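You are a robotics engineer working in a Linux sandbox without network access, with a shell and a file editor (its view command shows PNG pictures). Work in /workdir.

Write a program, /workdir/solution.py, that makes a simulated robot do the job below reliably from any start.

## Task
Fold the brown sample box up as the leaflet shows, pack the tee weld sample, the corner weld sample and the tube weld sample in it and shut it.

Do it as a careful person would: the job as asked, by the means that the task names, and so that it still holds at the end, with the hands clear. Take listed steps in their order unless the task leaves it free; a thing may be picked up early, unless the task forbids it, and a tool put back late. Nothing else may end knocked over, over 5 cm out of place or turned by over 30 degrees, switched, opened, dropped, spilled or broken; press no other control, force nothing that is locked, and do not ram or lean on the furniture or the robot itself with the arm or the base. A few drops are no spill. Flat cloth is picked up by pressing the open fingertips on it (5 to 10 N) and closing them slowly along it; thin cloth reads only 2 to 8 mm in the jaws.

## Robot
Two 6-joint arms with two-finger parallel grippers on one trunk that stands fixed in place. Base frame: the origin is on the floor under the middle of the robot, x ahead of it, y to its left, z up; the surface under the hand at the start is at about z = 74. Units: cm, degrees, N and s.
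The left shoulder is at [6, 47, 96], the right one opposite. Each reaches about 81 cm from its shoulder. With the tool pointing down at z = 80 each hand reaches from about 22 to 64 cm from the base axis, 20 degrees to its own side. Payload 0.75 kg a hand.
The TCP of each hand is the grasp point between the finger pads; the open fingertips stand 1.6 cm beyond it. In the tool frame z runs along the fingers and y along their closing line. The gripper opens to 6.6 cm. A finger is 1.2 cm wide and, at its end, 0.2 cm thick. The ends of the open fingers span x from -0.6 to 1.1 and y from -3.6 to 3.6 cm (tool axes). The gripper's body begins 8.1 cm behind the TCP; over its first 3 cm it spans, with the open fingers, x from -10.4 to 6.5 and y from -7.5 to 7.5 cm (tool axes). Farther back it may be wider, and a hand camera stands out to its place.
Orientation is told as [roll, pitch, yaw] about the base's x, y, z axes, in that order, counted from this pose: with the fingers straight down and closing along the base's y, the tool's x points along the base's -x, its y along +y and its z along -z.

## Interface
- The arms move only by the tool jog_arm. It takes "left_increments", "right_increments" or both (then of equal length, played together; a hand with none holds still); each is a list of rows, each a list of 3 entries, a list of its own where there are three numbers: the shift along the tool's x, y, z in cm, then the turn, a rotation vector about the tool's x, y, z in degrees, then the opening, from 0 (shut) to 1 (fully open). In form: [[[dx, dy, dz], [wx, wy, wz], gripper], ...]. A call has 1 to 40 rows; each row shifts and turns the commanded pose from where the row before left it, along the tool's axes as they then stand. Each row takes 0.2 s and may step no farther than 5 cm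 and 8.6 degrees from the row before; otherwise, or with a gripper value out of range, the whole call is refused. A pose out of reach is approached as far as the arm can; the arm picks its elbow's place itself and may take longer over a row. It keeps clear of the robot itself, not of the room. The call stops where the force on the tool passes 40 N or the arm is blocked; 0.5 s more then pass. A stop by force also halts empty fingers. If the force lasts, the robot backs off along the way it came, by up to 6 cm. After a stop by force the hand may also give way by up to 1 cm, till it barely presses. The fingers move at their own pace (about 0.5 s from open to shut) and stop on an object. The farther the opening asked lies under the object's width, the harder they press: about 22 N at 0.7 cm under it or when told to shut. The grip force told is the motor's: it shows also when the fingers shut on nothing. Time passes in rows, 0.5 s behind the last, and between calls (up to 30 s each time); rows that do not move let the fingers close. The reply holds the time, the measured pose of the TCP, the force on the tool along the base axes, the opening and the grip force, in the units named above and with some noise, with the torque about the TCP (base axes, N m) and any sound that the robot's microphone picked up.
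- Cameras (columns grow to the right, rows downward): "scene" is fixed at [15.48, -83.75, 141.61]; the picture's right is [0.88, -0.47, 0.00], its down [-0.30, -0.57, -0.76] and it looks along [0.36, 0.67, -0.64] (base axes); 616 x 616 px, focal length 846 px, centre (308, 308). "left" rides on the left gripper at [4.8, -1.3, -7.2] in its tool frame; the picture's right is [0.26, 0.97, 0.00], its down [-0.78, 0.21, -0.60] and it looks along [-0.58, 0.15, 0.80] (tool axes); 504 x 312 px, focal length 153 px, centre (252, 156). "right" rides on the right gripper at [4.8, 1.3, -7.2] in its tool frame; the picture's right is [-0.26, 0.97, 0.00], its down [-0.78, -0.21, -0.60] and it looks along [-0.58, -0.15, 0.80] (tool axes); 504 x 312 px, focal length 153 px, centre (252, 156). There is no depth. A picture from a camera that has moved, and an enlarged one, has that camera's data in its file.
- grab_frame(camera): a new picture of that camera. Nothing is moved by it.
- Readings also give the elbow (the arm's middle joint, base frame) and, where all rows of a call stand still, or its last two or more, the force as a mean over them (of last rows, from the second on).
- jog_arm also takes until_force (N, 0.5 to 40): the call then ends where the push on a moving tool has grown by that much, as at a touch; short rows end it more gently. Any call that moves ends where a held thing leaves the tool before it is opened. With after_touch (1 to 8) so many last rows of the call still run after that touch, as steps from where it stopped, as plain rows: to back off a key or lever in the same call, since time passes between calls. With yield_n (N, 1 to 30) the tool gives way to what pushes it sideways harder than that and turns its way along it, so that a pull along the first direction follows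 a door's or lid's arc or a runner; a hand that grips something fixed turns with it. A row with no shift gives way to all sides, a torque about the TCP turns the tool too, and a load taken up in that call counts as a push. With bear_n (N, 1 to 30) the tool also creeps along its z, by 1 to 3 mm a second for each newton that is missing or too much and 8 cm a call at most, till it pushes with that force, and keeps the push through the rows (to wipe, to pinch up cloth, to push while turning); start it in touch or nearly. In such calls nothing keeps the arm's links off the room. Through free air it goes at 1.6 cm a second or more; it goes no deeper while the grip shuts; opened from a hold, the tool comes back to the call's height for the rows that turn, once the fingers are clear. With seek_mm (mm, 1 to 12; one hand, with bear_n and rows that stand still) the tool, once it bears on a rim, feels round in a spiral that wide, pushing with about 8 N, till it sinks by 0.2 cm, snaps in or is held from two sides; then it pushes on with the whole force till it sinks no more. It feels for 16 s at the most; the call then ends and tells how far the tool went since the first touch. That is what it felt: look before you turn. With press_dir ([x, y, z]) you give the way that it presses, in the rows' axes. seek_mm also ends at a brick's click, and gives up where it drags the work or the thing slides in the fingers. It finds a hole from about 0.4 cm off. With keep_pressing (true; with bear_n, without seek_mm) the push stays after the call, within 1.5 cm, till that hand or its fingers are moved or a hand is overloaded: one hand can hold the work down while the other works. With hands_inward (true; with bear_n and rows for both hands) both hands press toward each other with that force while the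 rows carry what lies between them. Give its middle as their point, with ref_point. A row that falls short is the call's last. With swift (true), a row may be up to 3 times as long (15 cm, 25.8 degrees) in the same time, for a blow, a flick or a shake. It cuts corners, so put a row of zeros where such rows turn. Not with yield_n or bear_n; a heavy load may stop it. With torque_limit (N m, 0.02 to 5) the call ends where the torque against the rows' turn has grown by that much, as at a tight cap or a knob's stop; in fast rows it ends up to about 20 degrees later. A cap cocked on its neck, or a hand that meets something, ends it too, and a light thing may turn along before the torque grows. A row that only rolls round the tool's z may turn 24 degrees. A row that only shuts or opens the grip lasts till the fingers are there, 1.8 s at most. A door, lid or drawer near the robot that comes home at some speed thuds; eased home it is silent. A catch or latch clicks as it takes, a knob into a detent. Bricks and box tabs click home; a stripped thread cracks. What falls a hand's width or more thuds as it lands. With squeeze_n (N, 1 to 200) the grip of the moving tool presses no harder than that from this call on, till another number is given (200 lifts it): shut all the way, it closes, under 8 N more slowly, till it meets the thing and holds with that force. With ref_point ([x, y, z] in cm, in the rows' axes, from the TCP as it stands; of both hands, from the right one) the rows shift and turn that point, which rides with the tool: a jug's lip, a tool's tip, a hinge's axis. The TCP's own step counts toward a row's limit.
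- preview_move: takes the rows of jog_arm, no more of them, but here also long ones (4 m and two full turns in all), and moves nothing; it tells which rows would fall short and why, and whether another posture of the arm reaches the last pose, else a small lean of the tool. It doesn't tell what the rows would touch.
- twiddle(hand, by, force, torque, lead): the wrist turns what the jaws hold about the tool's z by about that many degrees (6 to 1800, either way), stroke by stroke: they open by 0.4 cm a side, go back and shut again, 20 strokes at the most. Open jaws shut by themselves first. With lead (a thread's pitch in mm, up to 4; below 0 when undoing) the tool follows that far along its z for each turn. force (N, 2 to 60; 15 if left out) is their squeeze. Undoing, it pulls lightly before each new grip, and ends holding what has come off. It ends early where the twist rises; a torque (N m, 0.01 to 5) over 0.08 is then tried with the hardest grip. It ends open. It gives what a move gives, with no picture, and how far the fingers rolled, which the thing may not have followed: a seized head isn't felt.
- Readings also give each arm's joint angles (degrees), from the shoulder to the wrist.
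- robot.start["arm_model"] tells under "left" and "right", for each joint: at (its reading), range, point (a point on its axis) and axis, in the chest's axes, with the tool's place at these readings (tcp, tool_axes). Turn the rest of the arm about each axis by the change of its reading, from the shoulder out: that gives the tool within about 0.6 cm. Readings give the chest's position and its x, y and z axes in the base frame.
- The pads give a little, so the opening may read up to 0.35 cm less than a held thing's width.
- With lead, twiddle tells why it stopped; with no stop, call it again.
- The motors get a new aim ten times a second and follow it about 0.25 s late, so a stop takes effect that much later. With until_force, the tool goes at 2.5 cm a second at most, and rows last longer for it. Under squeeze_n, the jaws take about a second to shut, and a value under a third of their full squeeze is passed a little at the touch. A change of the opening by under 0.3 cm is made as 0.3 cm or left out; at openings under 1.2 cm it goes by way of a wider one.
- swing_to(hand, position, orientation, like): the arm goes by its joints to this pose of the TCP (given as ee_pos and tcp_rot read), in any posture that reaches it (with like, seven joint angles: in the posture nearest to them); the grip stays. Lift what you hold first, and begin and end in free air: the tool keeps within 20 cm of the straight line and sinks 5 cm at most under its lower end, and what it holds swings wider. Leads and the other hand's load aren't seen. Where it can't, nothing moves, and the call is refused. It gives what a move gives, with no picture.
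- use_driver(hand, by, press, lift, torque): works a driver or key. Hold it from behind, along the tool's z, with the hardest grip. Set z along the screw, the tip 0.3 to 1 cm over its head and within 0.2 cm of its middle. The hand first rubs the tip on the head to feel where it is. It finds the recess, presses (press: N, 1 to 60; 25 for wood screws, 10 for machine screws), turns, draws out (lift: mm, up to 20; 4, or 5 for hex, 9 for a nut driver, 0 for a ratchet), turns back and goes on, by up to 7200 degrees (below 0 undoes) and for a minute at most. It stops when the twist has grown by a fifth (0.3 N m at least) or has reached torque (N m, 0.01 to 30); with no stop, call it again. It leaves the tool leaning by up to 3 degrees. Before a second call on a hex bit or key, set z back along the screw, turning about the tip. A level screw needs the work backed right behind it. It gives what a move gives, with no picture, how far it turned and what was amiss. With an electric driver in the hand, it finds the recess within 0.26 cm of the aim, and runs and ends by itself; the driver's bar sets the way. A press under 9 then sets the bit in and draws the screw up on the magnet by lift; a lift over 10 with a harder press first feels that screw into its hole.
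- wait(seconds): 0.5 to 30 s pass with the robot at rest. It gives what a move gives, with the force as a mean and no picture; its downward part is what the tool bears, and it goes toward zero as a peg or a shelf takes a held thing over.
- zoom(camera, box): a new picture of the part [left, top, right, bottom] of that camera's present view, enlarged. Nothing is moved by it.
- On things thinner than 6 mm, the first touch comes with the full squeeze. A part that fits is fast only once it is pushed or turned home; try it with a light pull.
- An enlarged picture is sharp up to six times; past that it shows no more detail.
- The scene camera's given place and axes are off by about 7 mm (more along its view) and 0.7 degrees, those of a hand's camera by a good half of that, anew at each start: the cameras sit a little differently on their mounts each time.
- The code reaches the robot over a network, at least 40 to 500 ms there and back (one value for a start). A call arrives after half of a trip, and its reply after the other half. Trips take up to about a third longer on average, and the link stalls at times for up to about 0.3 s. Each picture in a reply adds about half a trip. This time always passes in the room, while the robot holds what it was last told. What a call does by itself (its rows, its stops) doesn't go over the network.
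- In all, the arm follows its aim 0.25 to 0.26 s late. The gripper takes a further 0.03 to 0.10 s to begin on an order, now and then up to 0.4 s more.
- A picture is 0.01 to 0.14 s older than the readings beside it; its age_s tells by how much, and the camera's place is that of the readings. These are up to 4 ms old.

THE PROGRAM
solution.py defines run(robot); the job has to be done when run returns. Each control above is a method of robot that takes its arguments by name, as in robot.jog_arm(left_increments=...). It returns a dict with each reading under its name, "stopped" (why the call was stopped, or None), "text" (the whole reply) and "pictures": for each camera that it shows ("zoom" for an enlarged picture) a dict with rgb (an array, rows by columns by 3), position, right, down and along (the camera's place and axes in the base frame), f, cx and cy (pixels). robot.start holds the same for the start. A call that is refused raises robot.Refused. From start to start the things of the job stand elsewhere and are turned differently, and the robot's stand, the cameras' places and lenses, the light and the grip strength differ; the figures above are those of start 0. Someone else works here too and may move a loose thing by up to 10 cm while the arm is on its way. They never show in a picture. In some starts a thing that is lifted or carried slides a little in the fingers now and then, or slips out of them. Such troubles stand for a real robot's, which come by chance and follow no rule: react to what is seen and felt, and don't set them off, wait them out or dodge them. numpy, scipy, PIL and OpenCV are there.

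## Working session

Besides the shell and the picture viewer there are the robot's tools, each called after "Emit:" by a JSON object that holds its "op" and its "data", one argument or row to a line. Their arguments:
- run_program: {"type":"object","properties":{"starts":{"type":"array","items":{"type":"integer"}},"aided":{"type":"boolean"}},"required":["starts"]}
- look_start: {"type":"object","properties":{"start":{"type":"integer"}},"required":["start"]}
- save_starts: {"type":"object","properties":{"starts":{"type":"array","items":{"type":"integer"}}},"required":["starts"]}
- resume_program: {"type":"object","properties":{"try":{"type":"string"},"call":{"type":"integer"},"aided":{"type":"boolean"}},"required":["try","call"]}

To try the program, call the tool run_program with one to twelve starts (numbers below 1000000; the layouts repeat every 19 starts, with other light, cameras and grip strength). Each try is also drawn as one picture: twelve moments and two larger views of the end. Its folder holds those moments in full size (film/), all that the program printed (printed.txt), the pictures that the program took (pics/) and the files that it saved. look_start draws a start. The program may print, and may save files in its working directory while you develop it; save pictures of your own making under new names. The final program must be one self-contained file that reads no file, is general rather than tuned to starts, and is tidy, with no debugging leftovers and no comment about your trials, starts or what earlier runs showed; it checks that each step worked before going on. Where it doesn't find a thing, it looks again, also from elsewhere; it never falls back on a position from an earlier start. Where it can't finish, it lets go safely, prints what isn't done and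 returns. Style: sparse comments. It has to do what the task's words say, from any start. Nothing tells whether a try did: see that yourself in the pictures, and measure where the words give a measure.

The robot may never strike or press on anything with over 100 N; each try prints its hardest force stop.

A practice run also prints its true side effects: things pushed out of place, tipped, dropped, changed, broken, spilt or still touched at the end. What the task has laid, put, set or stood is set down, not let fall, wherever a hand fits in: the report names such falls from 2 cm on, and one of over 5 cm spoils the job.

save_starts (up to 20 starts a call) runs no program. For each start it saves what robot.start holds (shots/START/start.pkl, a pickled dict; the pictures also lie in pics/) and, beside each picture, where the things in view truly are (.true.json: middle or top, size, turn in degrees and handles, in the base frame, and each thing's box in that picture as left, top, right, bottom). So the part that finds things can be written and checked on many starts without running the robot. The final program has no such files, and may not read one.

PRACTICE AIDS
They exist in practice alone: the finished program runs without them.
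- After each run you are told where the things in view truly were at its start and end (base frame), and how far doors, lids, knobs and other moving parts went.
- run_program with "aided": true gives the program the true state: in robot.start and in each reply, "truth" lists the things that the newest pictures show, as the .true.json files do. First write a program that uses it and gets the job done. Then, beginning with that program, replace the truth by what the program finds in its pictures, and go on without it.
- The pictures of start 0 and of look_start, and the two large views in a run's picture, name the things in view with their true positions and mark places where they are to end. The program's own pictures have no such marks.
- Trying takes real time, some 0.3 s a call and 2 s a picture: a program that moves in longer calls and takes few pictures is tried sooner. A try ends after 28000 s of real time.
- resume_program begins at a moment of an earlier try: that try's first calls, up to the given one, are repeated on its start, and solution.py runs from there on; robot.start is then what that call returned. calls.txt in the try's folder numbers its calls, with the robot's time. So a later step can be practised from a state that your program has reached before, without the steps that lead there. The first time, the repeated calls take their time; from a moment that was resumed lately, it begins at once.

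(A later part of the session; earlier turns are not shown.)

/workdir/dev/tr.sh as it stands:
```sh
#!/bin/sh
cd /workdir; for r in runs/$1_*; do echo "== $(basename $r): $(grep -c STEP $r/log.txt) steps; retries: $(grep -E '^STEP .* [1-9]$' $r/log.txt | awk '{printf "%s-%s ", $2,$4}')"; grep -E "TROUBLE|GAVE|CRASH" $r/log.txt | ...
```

```bash
cd /workdir; cat src/f_fold.py
```

```text
# ---------------------------------------------------------------- the tray

SIDES = (1, -1)
FLIPS = (1, -1)
TILTS = (0, 10, -10, 20, -20)
EARS = [(name, s) for s in (-1, 1) for name in ('back ear', 'front ear')]
WALLS = {name: 88 for name in [('side', 1), ('side', -1), *EARS]}
TRAY = {name: 90 for name in ('front', 'top', 'inner', ('side', 1), ('side', -1), ('front ear', 1), ('front ear', -1))}
FRONT_STANCES = [{'front': f, 'top': t, 'inner': i} for f, t, i in product(range(35, 96, 12), range(0, 91, 15), range(0, 91, 15))]
STANCES = [{'base': 0, 'back': a} for a in range(0, 72, 8)] + [{'base': a, 'back': 0} for a in range(24, 72, 8)]
TILT_STEPS = vec(0, 14, 32, 62, 92)
DRAG_SPOTS = {'base': list(product((-6, 0, 6), (-3, 3))), 'lid': list(product((-6, 0, 6), (12, 17))), 'front': list(product((-6, 0, 6), [-7.6])),
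              ('side', -1): [(-11, 0)], ('side', 1): [(11, 0)]}


def resistance(width, angle, radius):
    """The force, at this radius, that bends a fresh crease of this width to the angle."""
    return 0.0165 * width * min(angle, 9 + 0.4 * angle) / radius


class Plane:
    """The upright plane across a crease: u runs outward from the crease, z up."""

    def __init__(self, origin, outward, flip, tilt):
        self.origin, self.outward, self.out, self.flip, self.tilt = vec(*origin, 0), outward, bearing(outward), flip, tilt
        self.floor = 0.11 + 0.5 * abs(sin(tilt))

    def __repr__(self): return 'Plane%s' % ((self.origin[0], self.flip, self.tilt),)  # debug
    def vector(self, u, z):
        return self.out * u + UP * z

    def finger(self, u, z, lean=8, gap=SPAN, push=(0, 0), outer=True):
        """The waypoint that puts the outer (or inner) fingertip at (u, z), the jaws closing in this plane."""
        R = tool(self.outward + 90 * self.flip, lean, self.outward) @ ry(self.tilt * self.flip)
        p = self.origin + self.vector(u, z) + self.vector(-cos(lean), sin(lean)) * gap / 2 * (1 if outer else -1)
        return p, R, gap / SPAN, self.vector(*push)

    def outer(self, box, arm):
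        """Where the outer fingertip is, as (u, z)."""
        p, R = arm.pose()
        tips = box.local([p + R[:, 1] * arm.gap / 2, p - R[:, 1] * arm.gap / 2]) - self.origin
        return vec(*max((tip @ self.out, tip[2]) for tip in tips))

    def under_edge(self, reach, steps):
        """The outer finger leads a panel's edge up: per step the angle, how far the tip reaches below the edge, and the push."""
        return [self.finger(reach + 0.5, z) for z in (5, self.floor)] + [
            self.finger(reach * cos(a) + 0.15 * sin(a) - 0.14 * below, self.floor + reach * sin(a) - below, push=(-force, 0)) for a, below, force in steps]

    def on_face(self, radius, angle, force=0):
        c, s = cos(angle), sin(angle)
        return self.finger(radius * c - 0.15 * s, self.floor + radius * s + 0.15 * c, push=(-force * s, force * c))


def plane_ways(way, origins, outward, tilts=TILTS, check=slice(None, None, 2), dislike=0.04):
    planes = [Plane(origin, outward, flip, tilt) for origin, flip, tilt in product(origins, FLIPS, tilts)]
    return Ways(way, lambda plane: abs(plane.tilt) * dislike, planes, check=check)


class Folder(Surveyor):
    def pick_edge(self, hand, plane, reach, angle, force):
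        """Lifts a flat panel by friction on its cut edge, so that it stays off the table when let go. Gives the table's height."""
        arm, start = self.rig[hand], reach + 0.4
        self.go(**{hand: plane.finger(start + 0.3, 1.3)}, free=True)
        for depth in (0.5, 0.9):
            self.go(**{hand: plane.finger(start + 0.3, plane.floor - depth)}, step=0.5)
            table = plane.outer(self.box, arm)[1]
            if table > plane.floor - depth + 0.25:
                break
        depth = np.clip(arm.fk(arm.q + arm.give(arm.q, 5 * UP))[0][2] - arm.fk(arm.q)[0][2], 0.3, 0.65)
        self.go(**{hand: plane.finger(start - 0.6, table - depth, 8, SPAN - 1.2, (-force - 1, 0))}, rest=2)
        note('table', table, depth, 'edge', plane.outer(self.box, arm))
        self.go(**{hand: plane.finger(start - 0.65, table + 0.6, 8, SPAN - 1.2, (-force - 1, 0))}, step=0.11, gently=True)
        way = [plane.finger(start - 0.6 - reach * (1 - cos(a)) - a / 150, table + reach * sin(a), 8, SPAN - 1.2, (-force * cos(a), 0))
               for a in np.linspace(14, angle, 6)]
        self.go(**{hand: way}, step=reach / 20, gently=True)
        peek(self, 'lifted')
        self.go(**{hand: [plane.finger(reach * cos(0.7 * angle) + 0.3, reach * sin(0.8 * angle)), plane.finger(reach + 0.6, 1.5)]}, step=0.8)
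        return table

    def side_way(self, plane):
        steps = ((7, 0.5, 2), (14, 0.7, 3), (22, 0.85, 3), (32, 1, 3), (45, 1.2, 2.8), (60, 1.2, 2.2), (75, 1.1, 2))
        return plane.under_edge(HEIGHT, steps) + [plane.on_face(2.9, a, force) for a, force in ((90, 2), (105, 2), (120, 2), (135, 2.5), (150, 4))]

    def side_plan(self, s):
        return (plane_ways(self.side_way, [(s * SIDE_X, 0)], 90 - 90 * s, TILTS[:3], slice(1, None, 3), 0.15),
                tip_holds([(-3 * s, 0), (-6 * s, 0)], 90 + 90 * s))

    def fold_side(self, s):
        """Folds a side well past upright and holds it there a while, so that it springs back to upright."""
        hand, plane = self.set_up(*self.side_plan(s))
        name, way, peak, table = ('side', s), self.side_way(plane), 150, 0
        if self.box.angles[name] < 10:
            self.doubts = [any_angle(name, 0, 40)]
            table = self.pick_edge(hand, plane, HEIGHT, 42, min(5.6 + 1.5 * self.whim, 7))
            self.relook({name: 14})
            if self.box.angles[name] < 8:
                return
        self.doubts = [[{name: a, ('front ear', s): -20 * (a > 70), ('back ear', s): -20 * (a > 70)} for a in range(0, 121, 8)]]
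        holder, hold = self.holding
        self.go(**{hand: way[1], holder: (vec(*self.tip(holder)[:2], hold[-1][0][2]),)}, step=0.6)
        self.go(**{hand: way[2:]}, step=0.5)
        for force in (6, 8, 10, 12, 14, 14, 14):
            u, z = plane.outer(self.box, self.rig[hand])
            angle = np.degrees(np.arctan2(z - table - HALF_CARD, u)) % 360
            if angle > peak - 2:
                break
            self.go(**{hand: plane.on_face(2.9, peak, force)}, rest=3)
        peek(self, 'peak', angle, force)
        self.go(**{hand: plane.on_face(2.9, peak, 3)})
        self.rig.wait(15)
        self.creased.add(name)
        self.go(**{hand: [plane.on_face(3, a) for a in (130, 110, 90)] + [plane.finger(2, z) for z in (3.5, 7)]})
        self.relook(self.doubts[0][11])

    def ear_way(self, name, flip, tilt):
        """The jaws take the corner between side and ear, turn with it and squeeze it flat. They rise, to keep the ear off the card."""
        way, radius, s, t = [], 2.7, name[1], PANELS[name].away[1]
        for a in (min(self.box.angles[name], -32) - 30, -25, 0, 25, 50, 75, 100, 120, 138, 152, 172 if t > 0 else 162):
            along, face = vec(-s * sin(a), t * cos(a), 0), vec(s * cos(a), t * sin(a), 0)
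            on_ear = radius * along + np.interp(a, (0, 90, 172), (0.6, 0.5, 0.15)) * face
            on_side = vec(s * np.interp(a, (0, 60, 120, 172), (1.8, 1.3, 0.5, 0.15)), -t * radius, 0)
            across = on_ear - on_side
            towards = np.degrees(np.arctan2(-across[0] * s * t, across[1] * s * t))
            push = -face * resistance(3.4, max(a, 0), radius) * (a < 110)
            way.append((vec(s * SIDE_X, t * EAR_Y, np.interp(a, (-25, 75), (1.1, 2.3))) + (on_ear + on_side) / 2, tool(towards + 90 - 90 * flip, tilt, towards),
                        min(1, length(across) / SPAN), push))
        return [(way[0][0] + UP * 4, *way[0][1:])] + way

    def ear_plan(self, name):
        s = name[1]
        return (Ways(partial(self.ear_way, name), lambda flip, tilt: (15 - tilt) / 20, FLIPS, (15, 8, 0), check=slice(1, None, 2)),
                tip_holds([(-6 * s, 0), (-6 * s, -9), (-6 * s, 12)], 90 + 90 * s))

    def fold_ear(self, name):
        hand, *kind = self.set_up(*self.ear_plan(name))
        way = self.ear_way(name, *kind)
        self.doubts = [any_angle(name, -32, 112)]
        self.go(**{hand: way[1]}, free=True)
        self.go(**{hand: way[2:] + [(None, None, 0)] * (name[0] == 'back ear')}, step=0.6, rest=2)
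        peek(self, 'flat', self.rig[hand].gap, self.tip(hand) - way[-1][0])
        folded = self.rig[hand].gap > 0.4 and length(self.tip(hand) - way[-1][0]) < 2
        back = [(p, R, grip, NO_PUSH) for p, R, grip, _ in way[-3:-8:-1]]
        self.go(**{hand: back + [(back[-1][0] + UP * 4,)]}, step=1.2)
        self.relook({name: 96 if folded else 0})
        if not folded:
            self.box = self.box.bent({name: min(self.box.angles[name], 30)})

    def right_way(self, s, facing, lean, towards):
        R = tool(facing, lean, 90 - 90 * s + towards)
        return [(vec(s * (SIDE_X + u), 0, z), R, 0, vec(-s * force, 0, 0)) for u, z, force in ((3, 6, 0), (3, 3, 0), (0, 3, 1), (2.5, 3, 0), (2.5, 7, 0))]

    def right_plan(self):
        return *(Ways(partial(self.right_way, s), lambda facing, lean, towards: (lean == 15) * 0.3 - abs(sin(facing)) * 0.3,
                      range(0, 360, 45), (15, 30), (-45, 0, 45), check=slice(1, 3)) for s in SIDES), True

    def right_sides(self):
        """Pushes both sides upright at once, so that their edges stop the front wall."""
        plan = self.right_plan()
        hand, *kinds = self.agree(*plan)
        ways = {h: ways.way(*kind) for h, ways, kind in zip((hand, OTHER[hand]), plan, kinds)}
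        self.let_go()
        self.hover(**{h: way[0] for h, way in ways.items()})
        self.doubts = [any_angle('front', 32, 96)]
        self.relook()
        self.go(**{h: way[1] for h, way in ways.items()}, free=True)
        self.go(**{h: way[2:] for h, way in ways.items()}, step=0.6)
        self.doubts = [any_angle(('side', s), 70, 102) for s in SIDES]
        self.relook()

    def tilt_way(self, name, s, flip, lean):
        """The jaws hold a side and rear the base up about the crease of the front or back wall. Should they slip, the ear stops them."""
        t, crease = PANELS[name].away[1], PANELS[name].pivot
        p, R = vec(s * SIDE_X, 4.2 * t, 2.1), tool(90 * flip, lean, -90 * t)
        way = [(crease + A @ (p - crease), A @ R, 0, vec(0, t * along, -down))
               for A, along, down in zip(rx(-t * TILT_STEPS), (0, 0, 2, 1.5, 0), (0, 0, 7, 7, 2))]
        return [(p + vec(0, -t, z), R, 0.45, NO_PUSH) for z in (7, 0)] + way

    def tilt_plan(self, name):
        crease, card = PANELS[name].pivot, self.box.local(self.box.spots())
        card = card[card @ PANELS[name].away < 0] - crease
        return Ways(partial(self.tilt_way, name), lambda s, flip, lean: abs(lean - 35) / 20, SIDES, FLIPS, (50, 45, 40, 35, 30),
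                    card=crease + card @ rx(PANELS[name].away[1] * np.r_[0, 0, TILT_STEPS])), WATCHES

    def raise_wall(self, name):
        """Creases the front or back wall against the table; it comes up when the base is set down again."""
        hand, *kind = self.set_up(*self.tilt_plan(name))
        way, self.doubts = self.tilt_way(name, *kind), [STANCES if name == 'back' else any_angle(name, 0, 72)]
        self.go(**{hand: [way[1], (*way[2][:2], 0.45)]}, free=True)
        self.go(**{hand: way[2]}, rest=4)
        self.go(**{hand: way[3:]}, spin=4)
        peek(self, 'peak', self.tip(hand) - way[-1][0], self.rig.reply[hand + '_grip_force'])
        self.rig.wait(10)
        self.go(**{hand: [(*point[:3], NO_PUSH) for point in way[:1:-1]]}, step=1.2, spin=4, rest=2)
        self.go(**{hand: [(None, None, 0.45), (), (), way[1], way[0]]})
        self.relook({name: 44})

    def roll_way(self, plane):
        """One finger leads the inner wall over and slips off its edge; the other keeps the front wall just short of upright."""
        def lead(front, bent, at, lean, slack, push):
            top, slope = min(0.85 * bent, 90), front + bent
            u, z = (HEIGHT * bearing(front) + 0.68 * bearing(front + top) + at * bearing(slope) + HALF_CARD * bearing(slope - 90))[:2]
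            gap = (HALF_CARD - u * sin(front) + z * cos(front)) / sin(front + lean) + slack + (4.2 - z) * max(cos(front + lean), 0)
            return plane.finger(u, z + HALF_CARD, lean, np.clip(gap, 0, SPAN), push, outer=False)

        front, bent = self.box.angles['front'], min(self.box.angles['top'] + self.box.angles['inner'], 100)
        if bent < 62:
            way = [lead(f, max(b, bent), *rest) for f, b, *rest in (
                (min(front, 50) - 10, 0, 2.7, 32, 1.5, (0, 0)), (70, 12, 2.7, 32, 1.5, (-0.7, 0)), (90, 35, 2.7, 32, 1.5, (-1.5, -0.5)),
                (91, 55, 2.9, 30, 1.2, (-1.2, -1)), (89, 70, 2.6, 28, 1.3, (-0.5, -2.5)), (85, 84, 2.5, 25, 1.1, (0.5, -3.5)),
                (85, 102, 2.3, 18, 0.9, (0.5, -4.5)), (86, 120, 2.5, 10, 0.6, (0.5, -5)),
                (88, 138, 2.8, 2, 0.3, (0.5, -5)), (89, 145, 3.3, -4, 0.2, (0.5, -4)))]
            way.append(plane.finger(-2.85, 0.5 + plane.floor, -4, 3.2, (0, -3), outer=False))
        else:  # the top is creased already: the outer finger has to hold the wall up, and the inner one stays on the card's face
            way = [plane.finger(2.7 * cos(a) + HALF_CARD, 2.7 * sin(a), 44, gap, (-force, 0))
                   for a, gap, force in ((min(front, 55) - 10, SPAN, 0), (70, SPAN, 2), (90, SPAN, 5), (90, 5.4, 5))]
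            way += [lead(90, b, 2.5, lean, 0, (-inward, -down)) for b, lean, inward, down in (
                (bent - 10, 30, 5, 0), (bent + 10, 20, 5, 3), (124, 10, 4, 6), (136, 3, 3, 7), (146, 0, 3, 7), (154, -2, 3, 7))]
            way.append(plane.finger(-1.8, 0.5 + plane.floor, -4, 2, (-2, -9), outer=False))
        p, R, grip, _ = way[0]
        way[:0] = [(p + plane.vector(2.2, z), R, grip, NO_PUSH) for z in (5, 0.5)]
        return way + [plane.finger(-0.85, 0.7 + plane.floor, -4, 0.9, push, outer=False) for push in ((-1.5, 0), (0, -30))]

    def roll_plan(self):
        return (plane_ways(self.roll_way, [(x, -WALL_Y) for x in (2, 0, -2)], -90, check=[0, 1, 4, 6, 8, 10, 12, 14]),
                tip_holds([(-2, 4), (2, 4), (-5, 3), (5, 3)], 90))

    def roll_front(self):
        """Rolls the front wall over the ears, pinches it and presses the tabs into their slots."""
        hand, plane = self.set_up(*self.roll_plan())
        way, arm, stood = self.roll_way(plane)[:-1], self.rig[hand], self.box.angles['front'] > 78
        self.doubts, self.rig.heard, high = [FRONT_STANCES], self.rig.heard * int(stood), np.inf
        self.go(**{hand: way[1]}, free=True)
        self.go(**{hand: way[2:5]}, step=0.5, spin=4)
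        peek(self, 'up', self.tip(hand) - way[4][0])
        self.go(**{hand: way[5:8]}, step=0.5, spin=4)
        peek(self, 'over', self.tip(hand) - way[7][0], arm.gap - way[7][2] * SPAN)
        self.go(**{hand: way[8:-3]}, step=0.4, spin=4)
        peek(self, 'half', self.tip(hand) - way[-4][0], arm.gap - way[-4][2] * SPAN)
        self.go(**{hand: way[-3:-1]}, step=0.4, spin=4)
        for _ in range(3):
            before, high = high, self.tip(hand)[2] - way[-2][0][2]
            peek(self, 'down', self.tip(hand) - way[-2][0], arm.gap - way[-2][2] * SPAN)
            if high < 0.25 or before - 0.15 < high < 0.8:
                break
            if high > 2:
                raise Trouble('the inner wall does not go down')
            self.go(**{hand: (self.box.local(arm.goal[0]) - UP * min(high, 0.6),)}, step=0.3)
        self.go(**{hand: [way[-1], (None, None, 0)]}, step=0.15, rest=1)
        peek(self, 'closed', arm.gap, self.tip(hand) - way[-1][0])
        for force in (20, 28, 30, 30):
            if self.rig.heard.count('click') < 2 and 0.55 < arm.gap < 3:
                self.go(**{hand: (None, None, None, (0, 0, -force))}, rest=5)
        p, pinched, clicked = self.tip(hand), 0.55 < arm.gap < 1.2, 'click' in self.rig.heard
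        self.go(**{hand: [(p, None, None, NO_PUSH), (None, None, 0.6 if clicked else 1), (), (p + UP * 7,)]})
        if not clicked:
            self.rig.wait(8)
            self.relook()
        if 'click' in self.rig.heard or stood and pinched and self.box.angles['front'] > 78:  # only its tabs can keep the wall upright
            self.box, self.locked, self.doubts = self.box.bent(TRAY), [*TRAY, *EARS], []
            self.relook()

    def drag_way(self, place, hand, spot, facing):
        """A fingertip, pressed on the card, goes along with it to a place."""
        R = self.box.axes.T @ tool(facing, 20, 110 * self.rig[hand].side)
        points = [self.box.local(self.box.towards(place, t).world(spot + UP * (2 * HALF_CARD + lowest(R)))) for t in np.linspace(0, 1, 7)]
        return [(p, R, 0, (0.3 * d / max(length(d), 0.01) - UP) * self.press) for p, d in zip(points, np.gradient(points, axis=0))]

    def stroke(self, place):
        """The fingertips' ways for one drag to a place: with both hands or, if the blank need not turn, with one. Or None."""
        spots, options = [vec(*spot, 0) for name, some in DRAG_SPOTS.items() if self.box.angles.get(name, 0) < 10 for spot in some], []
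        for h in HANDS:
            ways = Ways(partial(self.drag_way, place, h), lambda spot, facing: abs(facing) / 200, spots, (0, 60, -60, 120, -120), check=slice(0, None, 2))
            kinds, bodies, margins = self.postures(h, ways)
            margins = np.minimum(margins, apart(bodies[:, 0, 0], self.card_balls(above=1)))
            options.append([(h, ways.kinds[k], b, min(m, 3), ways.cost[k]) for k, b, m in zip(kinds, bodies, margins) if m > 0])
        best, choice = -np.inf, ()
        for left, right in product(*options):
            spread = length(left[1][0] - right[1][0])
            bonus = min(spread, 24) / 6 - left[4] - right[4]
            if spread > 11 and min(left[3], right[3]) + bonus > best:
                least = min(left[3], right[3], apart(left[2], right[2]).min())
                if least > 0.3 and least + bonus > best:
                    best, choice = least + bonus, (left, right)
        if not choice and abs(wrap(place[2] - self.box.place[2])) < 1:
            choice = sorted(options[0] + options[1], key=lambda o: o[4] - o[3] + length(o[1][0] - MIDDLE) / 5)[:1]
        return {h: self.drag_way(place, h, *kind) for h, kind, *_ in choice}

    def drag_stops(self, place):
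        """The places by which the blank gets to a place without touching the leaflet: straight, or turning where there is room."""
        def leeway(box):
            return min(apart(self.card_balls(box), self.leaflet), 2 * self.inland(box.world(MIDDLE)) - 12)

        goal = Box(place, self.box.angles)
        least, ends = min(leeway(self.box), leeway(goal), 2) - 0.3, [box.world(MIDDLE) for box in (self.box, goal)]
        for shift in sorted(product(range(-9, 10, 3), range(-9, 10, 3), [0]), key=length):
            middle = ends[1] + shift
            turning = [centred(middle, box.place[2]).bent(box.angles) for box in (self.box, goal)]
            for boxes in ([self.box, goal], [self.box, *turning, goal])[int(length(ends[1] - ends[0]) > 10):]:
                if all(leeway(a.towards(b.place, t)) > least for a, b in zip(boxes, boxes[1:]) for t in np.linspace(0, 1, 13)):
                    return [b.place for a, b in zip(boxes, boxes[1:]) if a.off(b.place) > 1]
        raise Trouble('there is no room to turn the blank')

    def drag(self, place):
        """One stroke of the blank's way to a place."""
        stop = (self.drag_stops(place) or [place])[0]
        turn_left = abs(wrap(stop[2] - self.box.place[2]))
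        stops = [self.box.towards(stop, 1 / parts).place for parts in np.ceil(turn_left / 65 + 0.01) + np.arange(3)]
        for stop_now in stops + [centred(Box(stop).world(MIDDLE), self.box.place[2]).place]:
            ways = self.stroke(stop_now)
            if ways:
                break
        else:
            raise Trouble('the hands cannot drag the blank')
        note('drag', {h: w[0][0][:2] for h, w in ways.items()}, stop_now)
        self.let_go()
        self.hover(**{h: (ways[h][0][0] + UP * 6, *ways[h][0][1:]) if h in ways else self.local_aside(h) for h in HANDS})
        if self.relook() > 2:
            raise Trouble('the blank has moved')
        self.go(**{h: (way[0][0] + UP,) for h, way in ways.items()}, free=True)
        self.go(**{h: [way[0][:3], (None, None, None, -self.press * UP)] for h, way in ways.items()}, step=0.5)
        self.go(**ways, step=0.9)
        for _ in range(3):
            misses = {h: (self.box.world(way[-1][0]) - self.rig[h].pose()[0]) * [1, 1, 0] for h, way in ways.items()}
            note('  misses', *misses.values())
            if max(map(length, misses.values())) > 0.3:
                self.rig.move({h: [(self.rig[h].goal[0] + miss,)] for h, miss in misses.items()}, step=0.8)
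        self.go(**{h: [(self.tip(h) + UP * z, None, None, -force * UP) for z, force in ((0, self.press), (1, 0), (8, 0))] for h in ways})
        wanted, self.box = self.box.off(stop_now), Box(stop_now, self.box.angles)
        if self.relook() > 0.6 * wanted:
            self.press = min(self.press + 2, 12)
        note('  dragged', wanted, self.box.off(stop_now), self.press)

    def local_aside(self, hand):
        p, R, grip = self.aside(hand)
        return self.box.local(p), self.box.axes.T @ R, grip
```

```bash
cd /workdir; sh dev/tr.sh 117 12; grep -nE "peek|flat|TEXT|STOP|TROUBLE|GAVE|STEP|share|look" runs/117_start2013/log.txt | cut -c1-220 | tail -70
```

```text
== 117_start2004: 11 steps; retries: fold-side fold-side fold-side 
      1 TROUBLE fold a side up a hand was stopped: out of reach
      1 TROUBLE in recovery a hand was stopped: out of reach
      1 TROUBLE fold a side up a hand was stopped: out of reach
      1 TROUBLE fold a side up a hand cannot reach that far
      1 TROUBLE fold a side up a hand was stopped: stopped in row 2 (left hand): the force on the tool passed its limit at 40 N (the readi
== 117_start2010: 14 steps; retries: fold-side fold-side fold-ear fold-ear fold-ear 
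      1 TROUBLE fold a side up a hand was stopped: stopped in row 5 (right hand): the force on the tool passed its limit at 40 N (the read
      1 GAVE UP could not fold an ear in
== 117_start2012: 8 steps; retries: 
== 117_start2013: 12 steps; retries: fold-side fold-side fold-ear fold-ear fold-ear 
      1 TROUBLE fold an ear in the box is not to be seen as it should be
      1 TROUBLE fold an ear in a hand was stopped: stopped in row 2 (left hand): the force on the tool passed its limit at 40 N (the readi
      1 GAVE UP could not fold an ear in
== 117_start2014: 9 steps; retries: 
== 117_start2023: 10 steps; retries: fold-side 
      1 TROUBLE fold a side up a hand was stopped: stopped in row 4 (left hand): the force on the tool passed its limit at 40 N (the readi
== 117_start2031: 8 steps; retries: 
      1 TROUBLE fold an ear in a hand was stopped: out of reach
105:  peek #180 t=286 peak 154.58 10
106:  look #186 t=305  280/65 ls=92/90 rs=93/86 lfe=-20/-35 rfe=-19/-21 lbe=-34/-35 rbe=-26/-21 [ 41.   -7.2 -47.9] err[-0.3 -0.6  0.1]
107:  look #186 t=305 WIDE 280/65 ls=92/90 rs=93/86 lfe=-20/-35 rfe=-19/-21 lbe=-34/-35 rbe=-26/-21 [ 41.   -7.2 -47.9] err[-0.3 -0.6  0.1]
108:  look #186 t=305  280/65 ls=92/90 rs=93/86 lfe=-20/-35 rfe=-19/-21 lbe=-34/-35 rbe=-26/-21 [ 41.   -7.2 -47.9] err[-0.3 -0.6  0.1]
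109:  look #186 t=305 WIDE 281/57 ls=92/90 rs=94/86 lfe=-36/-35 rfe=-26/-21 lbe=-34/-35 rbe=-26/-21 [ 41.   -7.2 -47.9] err[-0.3 -0.6  0.1]
112:  look #191 t=312  317/23 ls=92/90 rs=91/86 lfe=-20/-35 rfe=-19/-21 lbe=-33/-35 rbe=-25/-21 [ 40.9  -7.2 -47.7] err[-0.4 -0.7  0.3]
116:  look #201 t=323  369/27 ls=92/90 rs=91/85 lfe=-20/-35 rfe=-19/-21 lbe=-32/-35 rbe=-25/-21 [ 39.1  -5.1 -47.9] err[-0.3 -0.7  0.1]
118:STEP fold an ear in 0
119:share ((2.0525289201471733), 'left', (1, 15), ((6, 0), 12, -90, 0))
120:  look #205 t=327  269/53 ls=91/90 rs=92/85 lfe=-20/-35 rfe=-19/-21 lbe=-35/-35 rbe=-26/-21 [ 39.1  -5.  -48.1] err[-0.3 -0.6 -0.1]
121:  look #205 t=327 WIDE 269/53 ls=91/90 rs=92/85 lfe=-20/-35 rfe=-19/-21 lbe=-35/-35 rbe=-26/-21 [ 39.1  -5.  -48.1] err[-0.3 -0.6 -0.1]
122:  look #205 t=327  268/54 ls=90/90 rs=92/85 lfe=-20/-35 rfe=-19/-21 lbe=-35/-35 rbe=-26/-21 [ 39.1  -5.  -48.1] err[-0.3 -0.6 -0.1]
123:  look #205 t=327 WIDE 267/41 ls=90/90 rs=92/85 lfe=-36/-35 rfe=-26/-21 lbe=-35/-35 rbe=-26/-21 [ 39.1  -5.  -48.1] err[-0.3 -0.6 -0.1]
124:  peek #209 t=343 flat 0.56 [-0.37  0.63 -0.18]
125:  look #213 t=346  247/31 ls=93/90 rs=95/85 lfe=-20/-35 rfe=-19/-21 lbe=100/99 rbe=-27/-21 [ 39.2  -5.4 -48.6] err[-0.3 -0.7  0.4]
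126:  look #213 t=346 WIDE 247/31 ls=93/90 rs=95/85 lfe=-20/-35 rfe=-19/-21 lbe=100/99 rbe=-27/-21 [ 39.2  -5.4 -48.6] err[-0.3 -0.7  0.4]
127:  look #213 t=346  247/31 ls=93/90 rs=95/85 lfe=-20/-35 rfe=-19/-21 lbe=100/99 rbe=-27/-21 [ 39.2  -5.4 -48.6] err[-0.3 -0.7  0.4]
128:  look #213 t=346 WIDE 246/26 ls=93/90 rs=95/85 lfe=-44/-35 rfe=-26/-21 lbe=100/99 rbe=-27/-21 [ 39.2  -5.4 -48.5] err[-0.3 -0.7  0.5]
129:STEP fold an ear in 0
130:share ((2.683789451463973), 'left', (1, 8), ((6, 12), 26, -90, 0))
131:  look #218 t=353  245/42 ls=93/90 rs=93/85 lfe=-20/-35 rfe=-19 lbe=100/99 rbe=-25/-21 [ 39.2  -5.4 -47.9] err[-0.3 -0.7  1.1]
132:  look #218 t=353 WIDE 245/42 ls=93/90 rs=93/85 lfe=-20/-35 rfe=-19 lbe=100/99 rbe=-25/-21 [ 39.2  -5.4 -47.9] err[-0.3 -0.7  1.1]
133:  look #218 t=353  252/58 ls=92/90 rs=94/85 lfe=-20/-35 rfe=-19 lbe=100/99 rbe=-28/-21 [ 39.2  -5.4 -48.3] err[-0.3 -0.7  0.7]
134:  look #218 t=353 WIDE 250/45 ls=93/90 rs=89/85 lfe=-36/-35 rfe=-26 lbe=100/99 rbe=-21/-21 [ 39.2  -5.3 -47.9] err[-0.3 -0.6  1.1]
135:  peek #222 t=367 flat 1.26 [-0.04 -0.09 -0.44]
136:  look #226 t=370  182/97 ls=93/84 rs=95/85 lfe=80/92 rfe=-19 lbe=100/99 rbe=-23/-21 [ 39.3  -6.7 -44.6] err[-0.3 -0.7  0.4]
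137:  look #226 t=370 WIDE 186/96 ls=93/84 rs=95/85 lfe=-16/92 rfe=-19 lbe=100/99 rbe=-24/-21 [ 39.3  -6.7 -44.6] err[-0.3 -0.7  0.4]
138:  look #226 t=370  186/115 ls=93/84 rs=95/85 lfe=96/92 rfe=-19 lbe=100/99 rbe=-26/-21 [ 39.3  -6.6 -44.7] err[-0.3 -0.6  0.3]
139:  look #226 t=370 WIDE 180/72 ls=63/84 rs=95/85 lfe=0/92 rfe=-26 lbe=100/99 rbe=-22/-21 [ 39.3  -6.7 -44.6] err[-0.3 -0.7  0.4]
140:TROUBLE fold an ear in the box is not to be seen as it should be
142:  look #232 t=382  372/10 ls=89/84 rs=92/85 lfe=41/92 rfe=-19/-21 lbe=100/99 rbe=-26/-21 [ 39.3  -6.6 -44.8] err[-0.2 -0.6  0.2]
143:STEP fold an ear in 1
144:share ((2.7821918543771385), 'left', (1, 8), ((6, 12), 26, -90, 315))
145:  look #236 t=386  227/65 ls=87/84 rs=93/85 lfe=41/92 rfe=-19 lbe=100/99 rbe=-25/-21 [ 39.2  -6.7 -43.8] err[-0.3 -0.7  1.2]
146:  look #236 t=386 WIDE 227/65 ls=87/84 rs=93/85 lfe=41/92 rfe=-19 lbe=100/99 rbe=-25/-21 [ 39.2  -6.7 -43.8] err[-0.3 -0.7  1.2]
147:  look #236 t=386  221/82 ls=86/84 rs=95/85 lfe=41/92 rfe=-19 lbe=100/99 rbe=-24/-21 [ 39.3  -6.7 -44.6] err[-0.2 -0.7  0.4]
148:  look #236 t=386 WIDE 236/87 ls=86/84 rs=94/85 lfe=41/92 rfe=-26 lbe=100/99 rbe=-19/-21 [ 39.2  -6.7 -44.3] err[-0.3 -0.7  0.7]
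149:  peek #240 t=398 flat 1.19 [ 0.46 -0.74  1.61]
150:  look #244 t=402  221/102 ls=87/82 rs=95/85 lfe=80/92 rfe=-19 lbe=100/99 rbe=-26/-21 [ 39.7  -8.2 -40.6] err[-0.3 -0.7  0.4]
151:  look #244 t=402 WIDE 218/105 ls=87/82 rs=95/85 lfe=96/92 rfe=-19 lbe=100/99 rbe=-26/-21 [ 39.7  -8.2 -40.6] err[-0.3 -0.7  0.4]
152:  look #244 t=402  220/107 ls=87/82 rs=96/85 lfe=96/92 rfe=-19 lbe=100/99 rbe=-26/-21 [ 39.7  -8.2 -40.6] err[-0.3 -0.7  0.4]
153:  look #244 t=402 WIDE 221/70 ls=61/82 rs=97/85 lfe=0/92 rfe=-26 lbe=100/99 rbe=-28/-21 [ 39.7  -8.2 -40.6] err[-0.3 -0.7  0.4]
155:  look #249 t=413  288/37 ls=61/82 rs=93/85 lfe=0/92 rfe=-25/-21 lbe=100/99 rbe=-27/-21 [ 39.6  -8.2 -40.4] err[-0.3 -0.6  0.6]
156:  look #249 t=413 WIDE 288/37 ls=61/82 rs=93/85 lfe=0/92 rfe=-25/-21 lbe=100/99 rbe=-27/-21 [ 39.6  -8.2 -40.4] err[-0.3 -0.6  0.6]
157:  look #249 t=413  288/32 ls=61/82 rs=92/85 lfe=0/92 rfe=-25/-21 lbe=100/99 rbe=-26/-21 [ 39.6  -8.2 -40.5] err[-0.3 -0.6  0.5]
161:  look #259 t=426  336/25 ls=61/82 rs=91/85 lfe=0/91 rfe=-24 lbe=100/99 rbe=-26/-21 [ 39.1  -5.  -47. ] err[-0.3 -0.6 -0. ]
163:STEP fold an ear in 2
164:share ((2.480631454544368), 'left', (1, 8), ((6, 12), 26, -90, 45))
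165:  look #263 t=430  220/52 ls=57/82 rs=90/85 lfe=0/91 rfe=-24 lbe=100/99 rbe=-28/-21 [ 39.   -5.  -46.2] err[-0.4 -0.6  0.8]
166:  look #263 t=430 WIDE 220/52 ls=57/82 rs=90/85 lfe=0/91 rfe=-24 lbe=100/99 rbe=-28/-21 [ 39.   -5.  -46.2] err[-0.4 -0.6  0.8]
167:  look #263 t=430  230/66 ls=63/82 rs=91/85 lfe=0/91 rfe=-24 lbe=100/99 rbe=-27/-21 [ 39.   -5.  -46.4] err[-0.4 -0.6  0.6]
168:  look #263 t=430 WIDE 217/50 ls=57/82 rs=91/85 lfe=0/91 rfe=-24 lbe=101/99 rbe=-29/-21 [ 39.   -5.  -46.2] err[-0.4 -0.6  0.8]
169:  peek #267 t=443 flat 1.26 [ 0.6  -0.46  1.63]
170:  look #271 t=447  184/63 ls=58/80 rs=93/85 lfe=0/63 rfe=-24 lbe=100/99 rbe=-29/-21 [ 39.2  -6.5 -42.2] err[-0.3 -0.6  0.8]
171:  look #271 t=447 WIDE 183/63 ls=58/80 rs=94/85 lfe=0/63 rfe=-24 lbe=100/99 rbe=-28/-21 [ 39.2  -6.5 -42.1] err[-0.3 -0.6  0.9]
172:  look #271 t=447  201/94 ls=57/80 rs=93/85 lfe=96/63 rfe=-24 lbe=100/99 rbe=-27/-21 [ 39.2  -6.5 -43.1] err[-0.3 -0.6 -0.1]
173:  look #271 t=447 WIDE 188/67 ls=63/80 rs=95/85 lfe=0/63 rfe=-24 lbe=100/99 rbe=-31/-21 [ 39.2  -6.5 -42.1] err[-0.3 -0.6  0.9]
174:STEP fold an ear in 3
175:share ((1.9002572906731294), 'left', (1, 15), ((6, 12), 26, -90, 45))
176:  look #275 t=453  169/88 ls=57/80 rs=95/85 lfe=0/63 rfe=-24 lbe=100/98 rbe=-29/-21 [ 39.2  -6.5 -42.1] err[-0.3 -0.6  0.9]
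177:  look #275 t=453 WIDE 169/88 ls=57/80 rs=95/85 lfe=0/63 rfe=-24 lbe=100/98 rbe=-29/-21 [ 39.2  -6.5 -42.1] err[-0.3 -0.6  0.9]
178:  look #275 t=453  171/86 ls=57/80 rs=92/85 lfe=0/63 rfe=-24 lbe=100/98 rbe=-30/-21 [ 39.2  -6.5 -42.1] err[-0.3 -0.6  0.9]
179:  look #275 t=453 WIDE 176/73 ls=52/80 rs=96/85 lfe=0/63 rfe=-24 lbe=102/98 rbe=-31/-21 [ 39.2  -6.5 -42.1] err[-0.3 -0.6  0.9]
180:  STOP 277 stopped in row 2 (left hand): the force on the tool passed its limit at 40 N (the readings are from after the stop); the
181:TROUBLE fold an ear in a hand was stopped: stopped in row 2 (left hand): the force on the tool passed its limit at 40 N (the readings are from after the stop); the commanded pose is now the measured one
183:  look #283 t=468  309/81 ls=58/89 rs=95/85 lfe=48/63 rfe=-24/-21 lbe=101/98 rbe=-28/-21 [ 39.5  -6.9 -41.6] err[-0.2 -0.6  0.4]
184:  look #283 t=468 WIDE 308/80 ls=58/89 rs=95/85 lfe=24/63 rfe=-24/-21 lbe=101/98 rbe=-28/-21 [ 39.5  -6.9 -41.6] err[-0.2 -0.6  0.4]
185:  look #283 t=468  305/82 ls=57/89 rs=95/85 lfe=0/63 rfe=-24/-21 lbe=101/98 rbe=-27/-21 [ 39.5  -6.9 -41.6] err[-0.2 -0.6  0.4]
186:  look #283 t=468 WIDE 352/15 ls=93/89 rs=90/85 lfe=21/63 rfe=-24/-21 lbe=88/98 rbe=-25/-21 [ 39.5  -6.9 -41.6] err[-0.2 -0.6  0.4]
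187:GAVE UP could not fold an ear in
```

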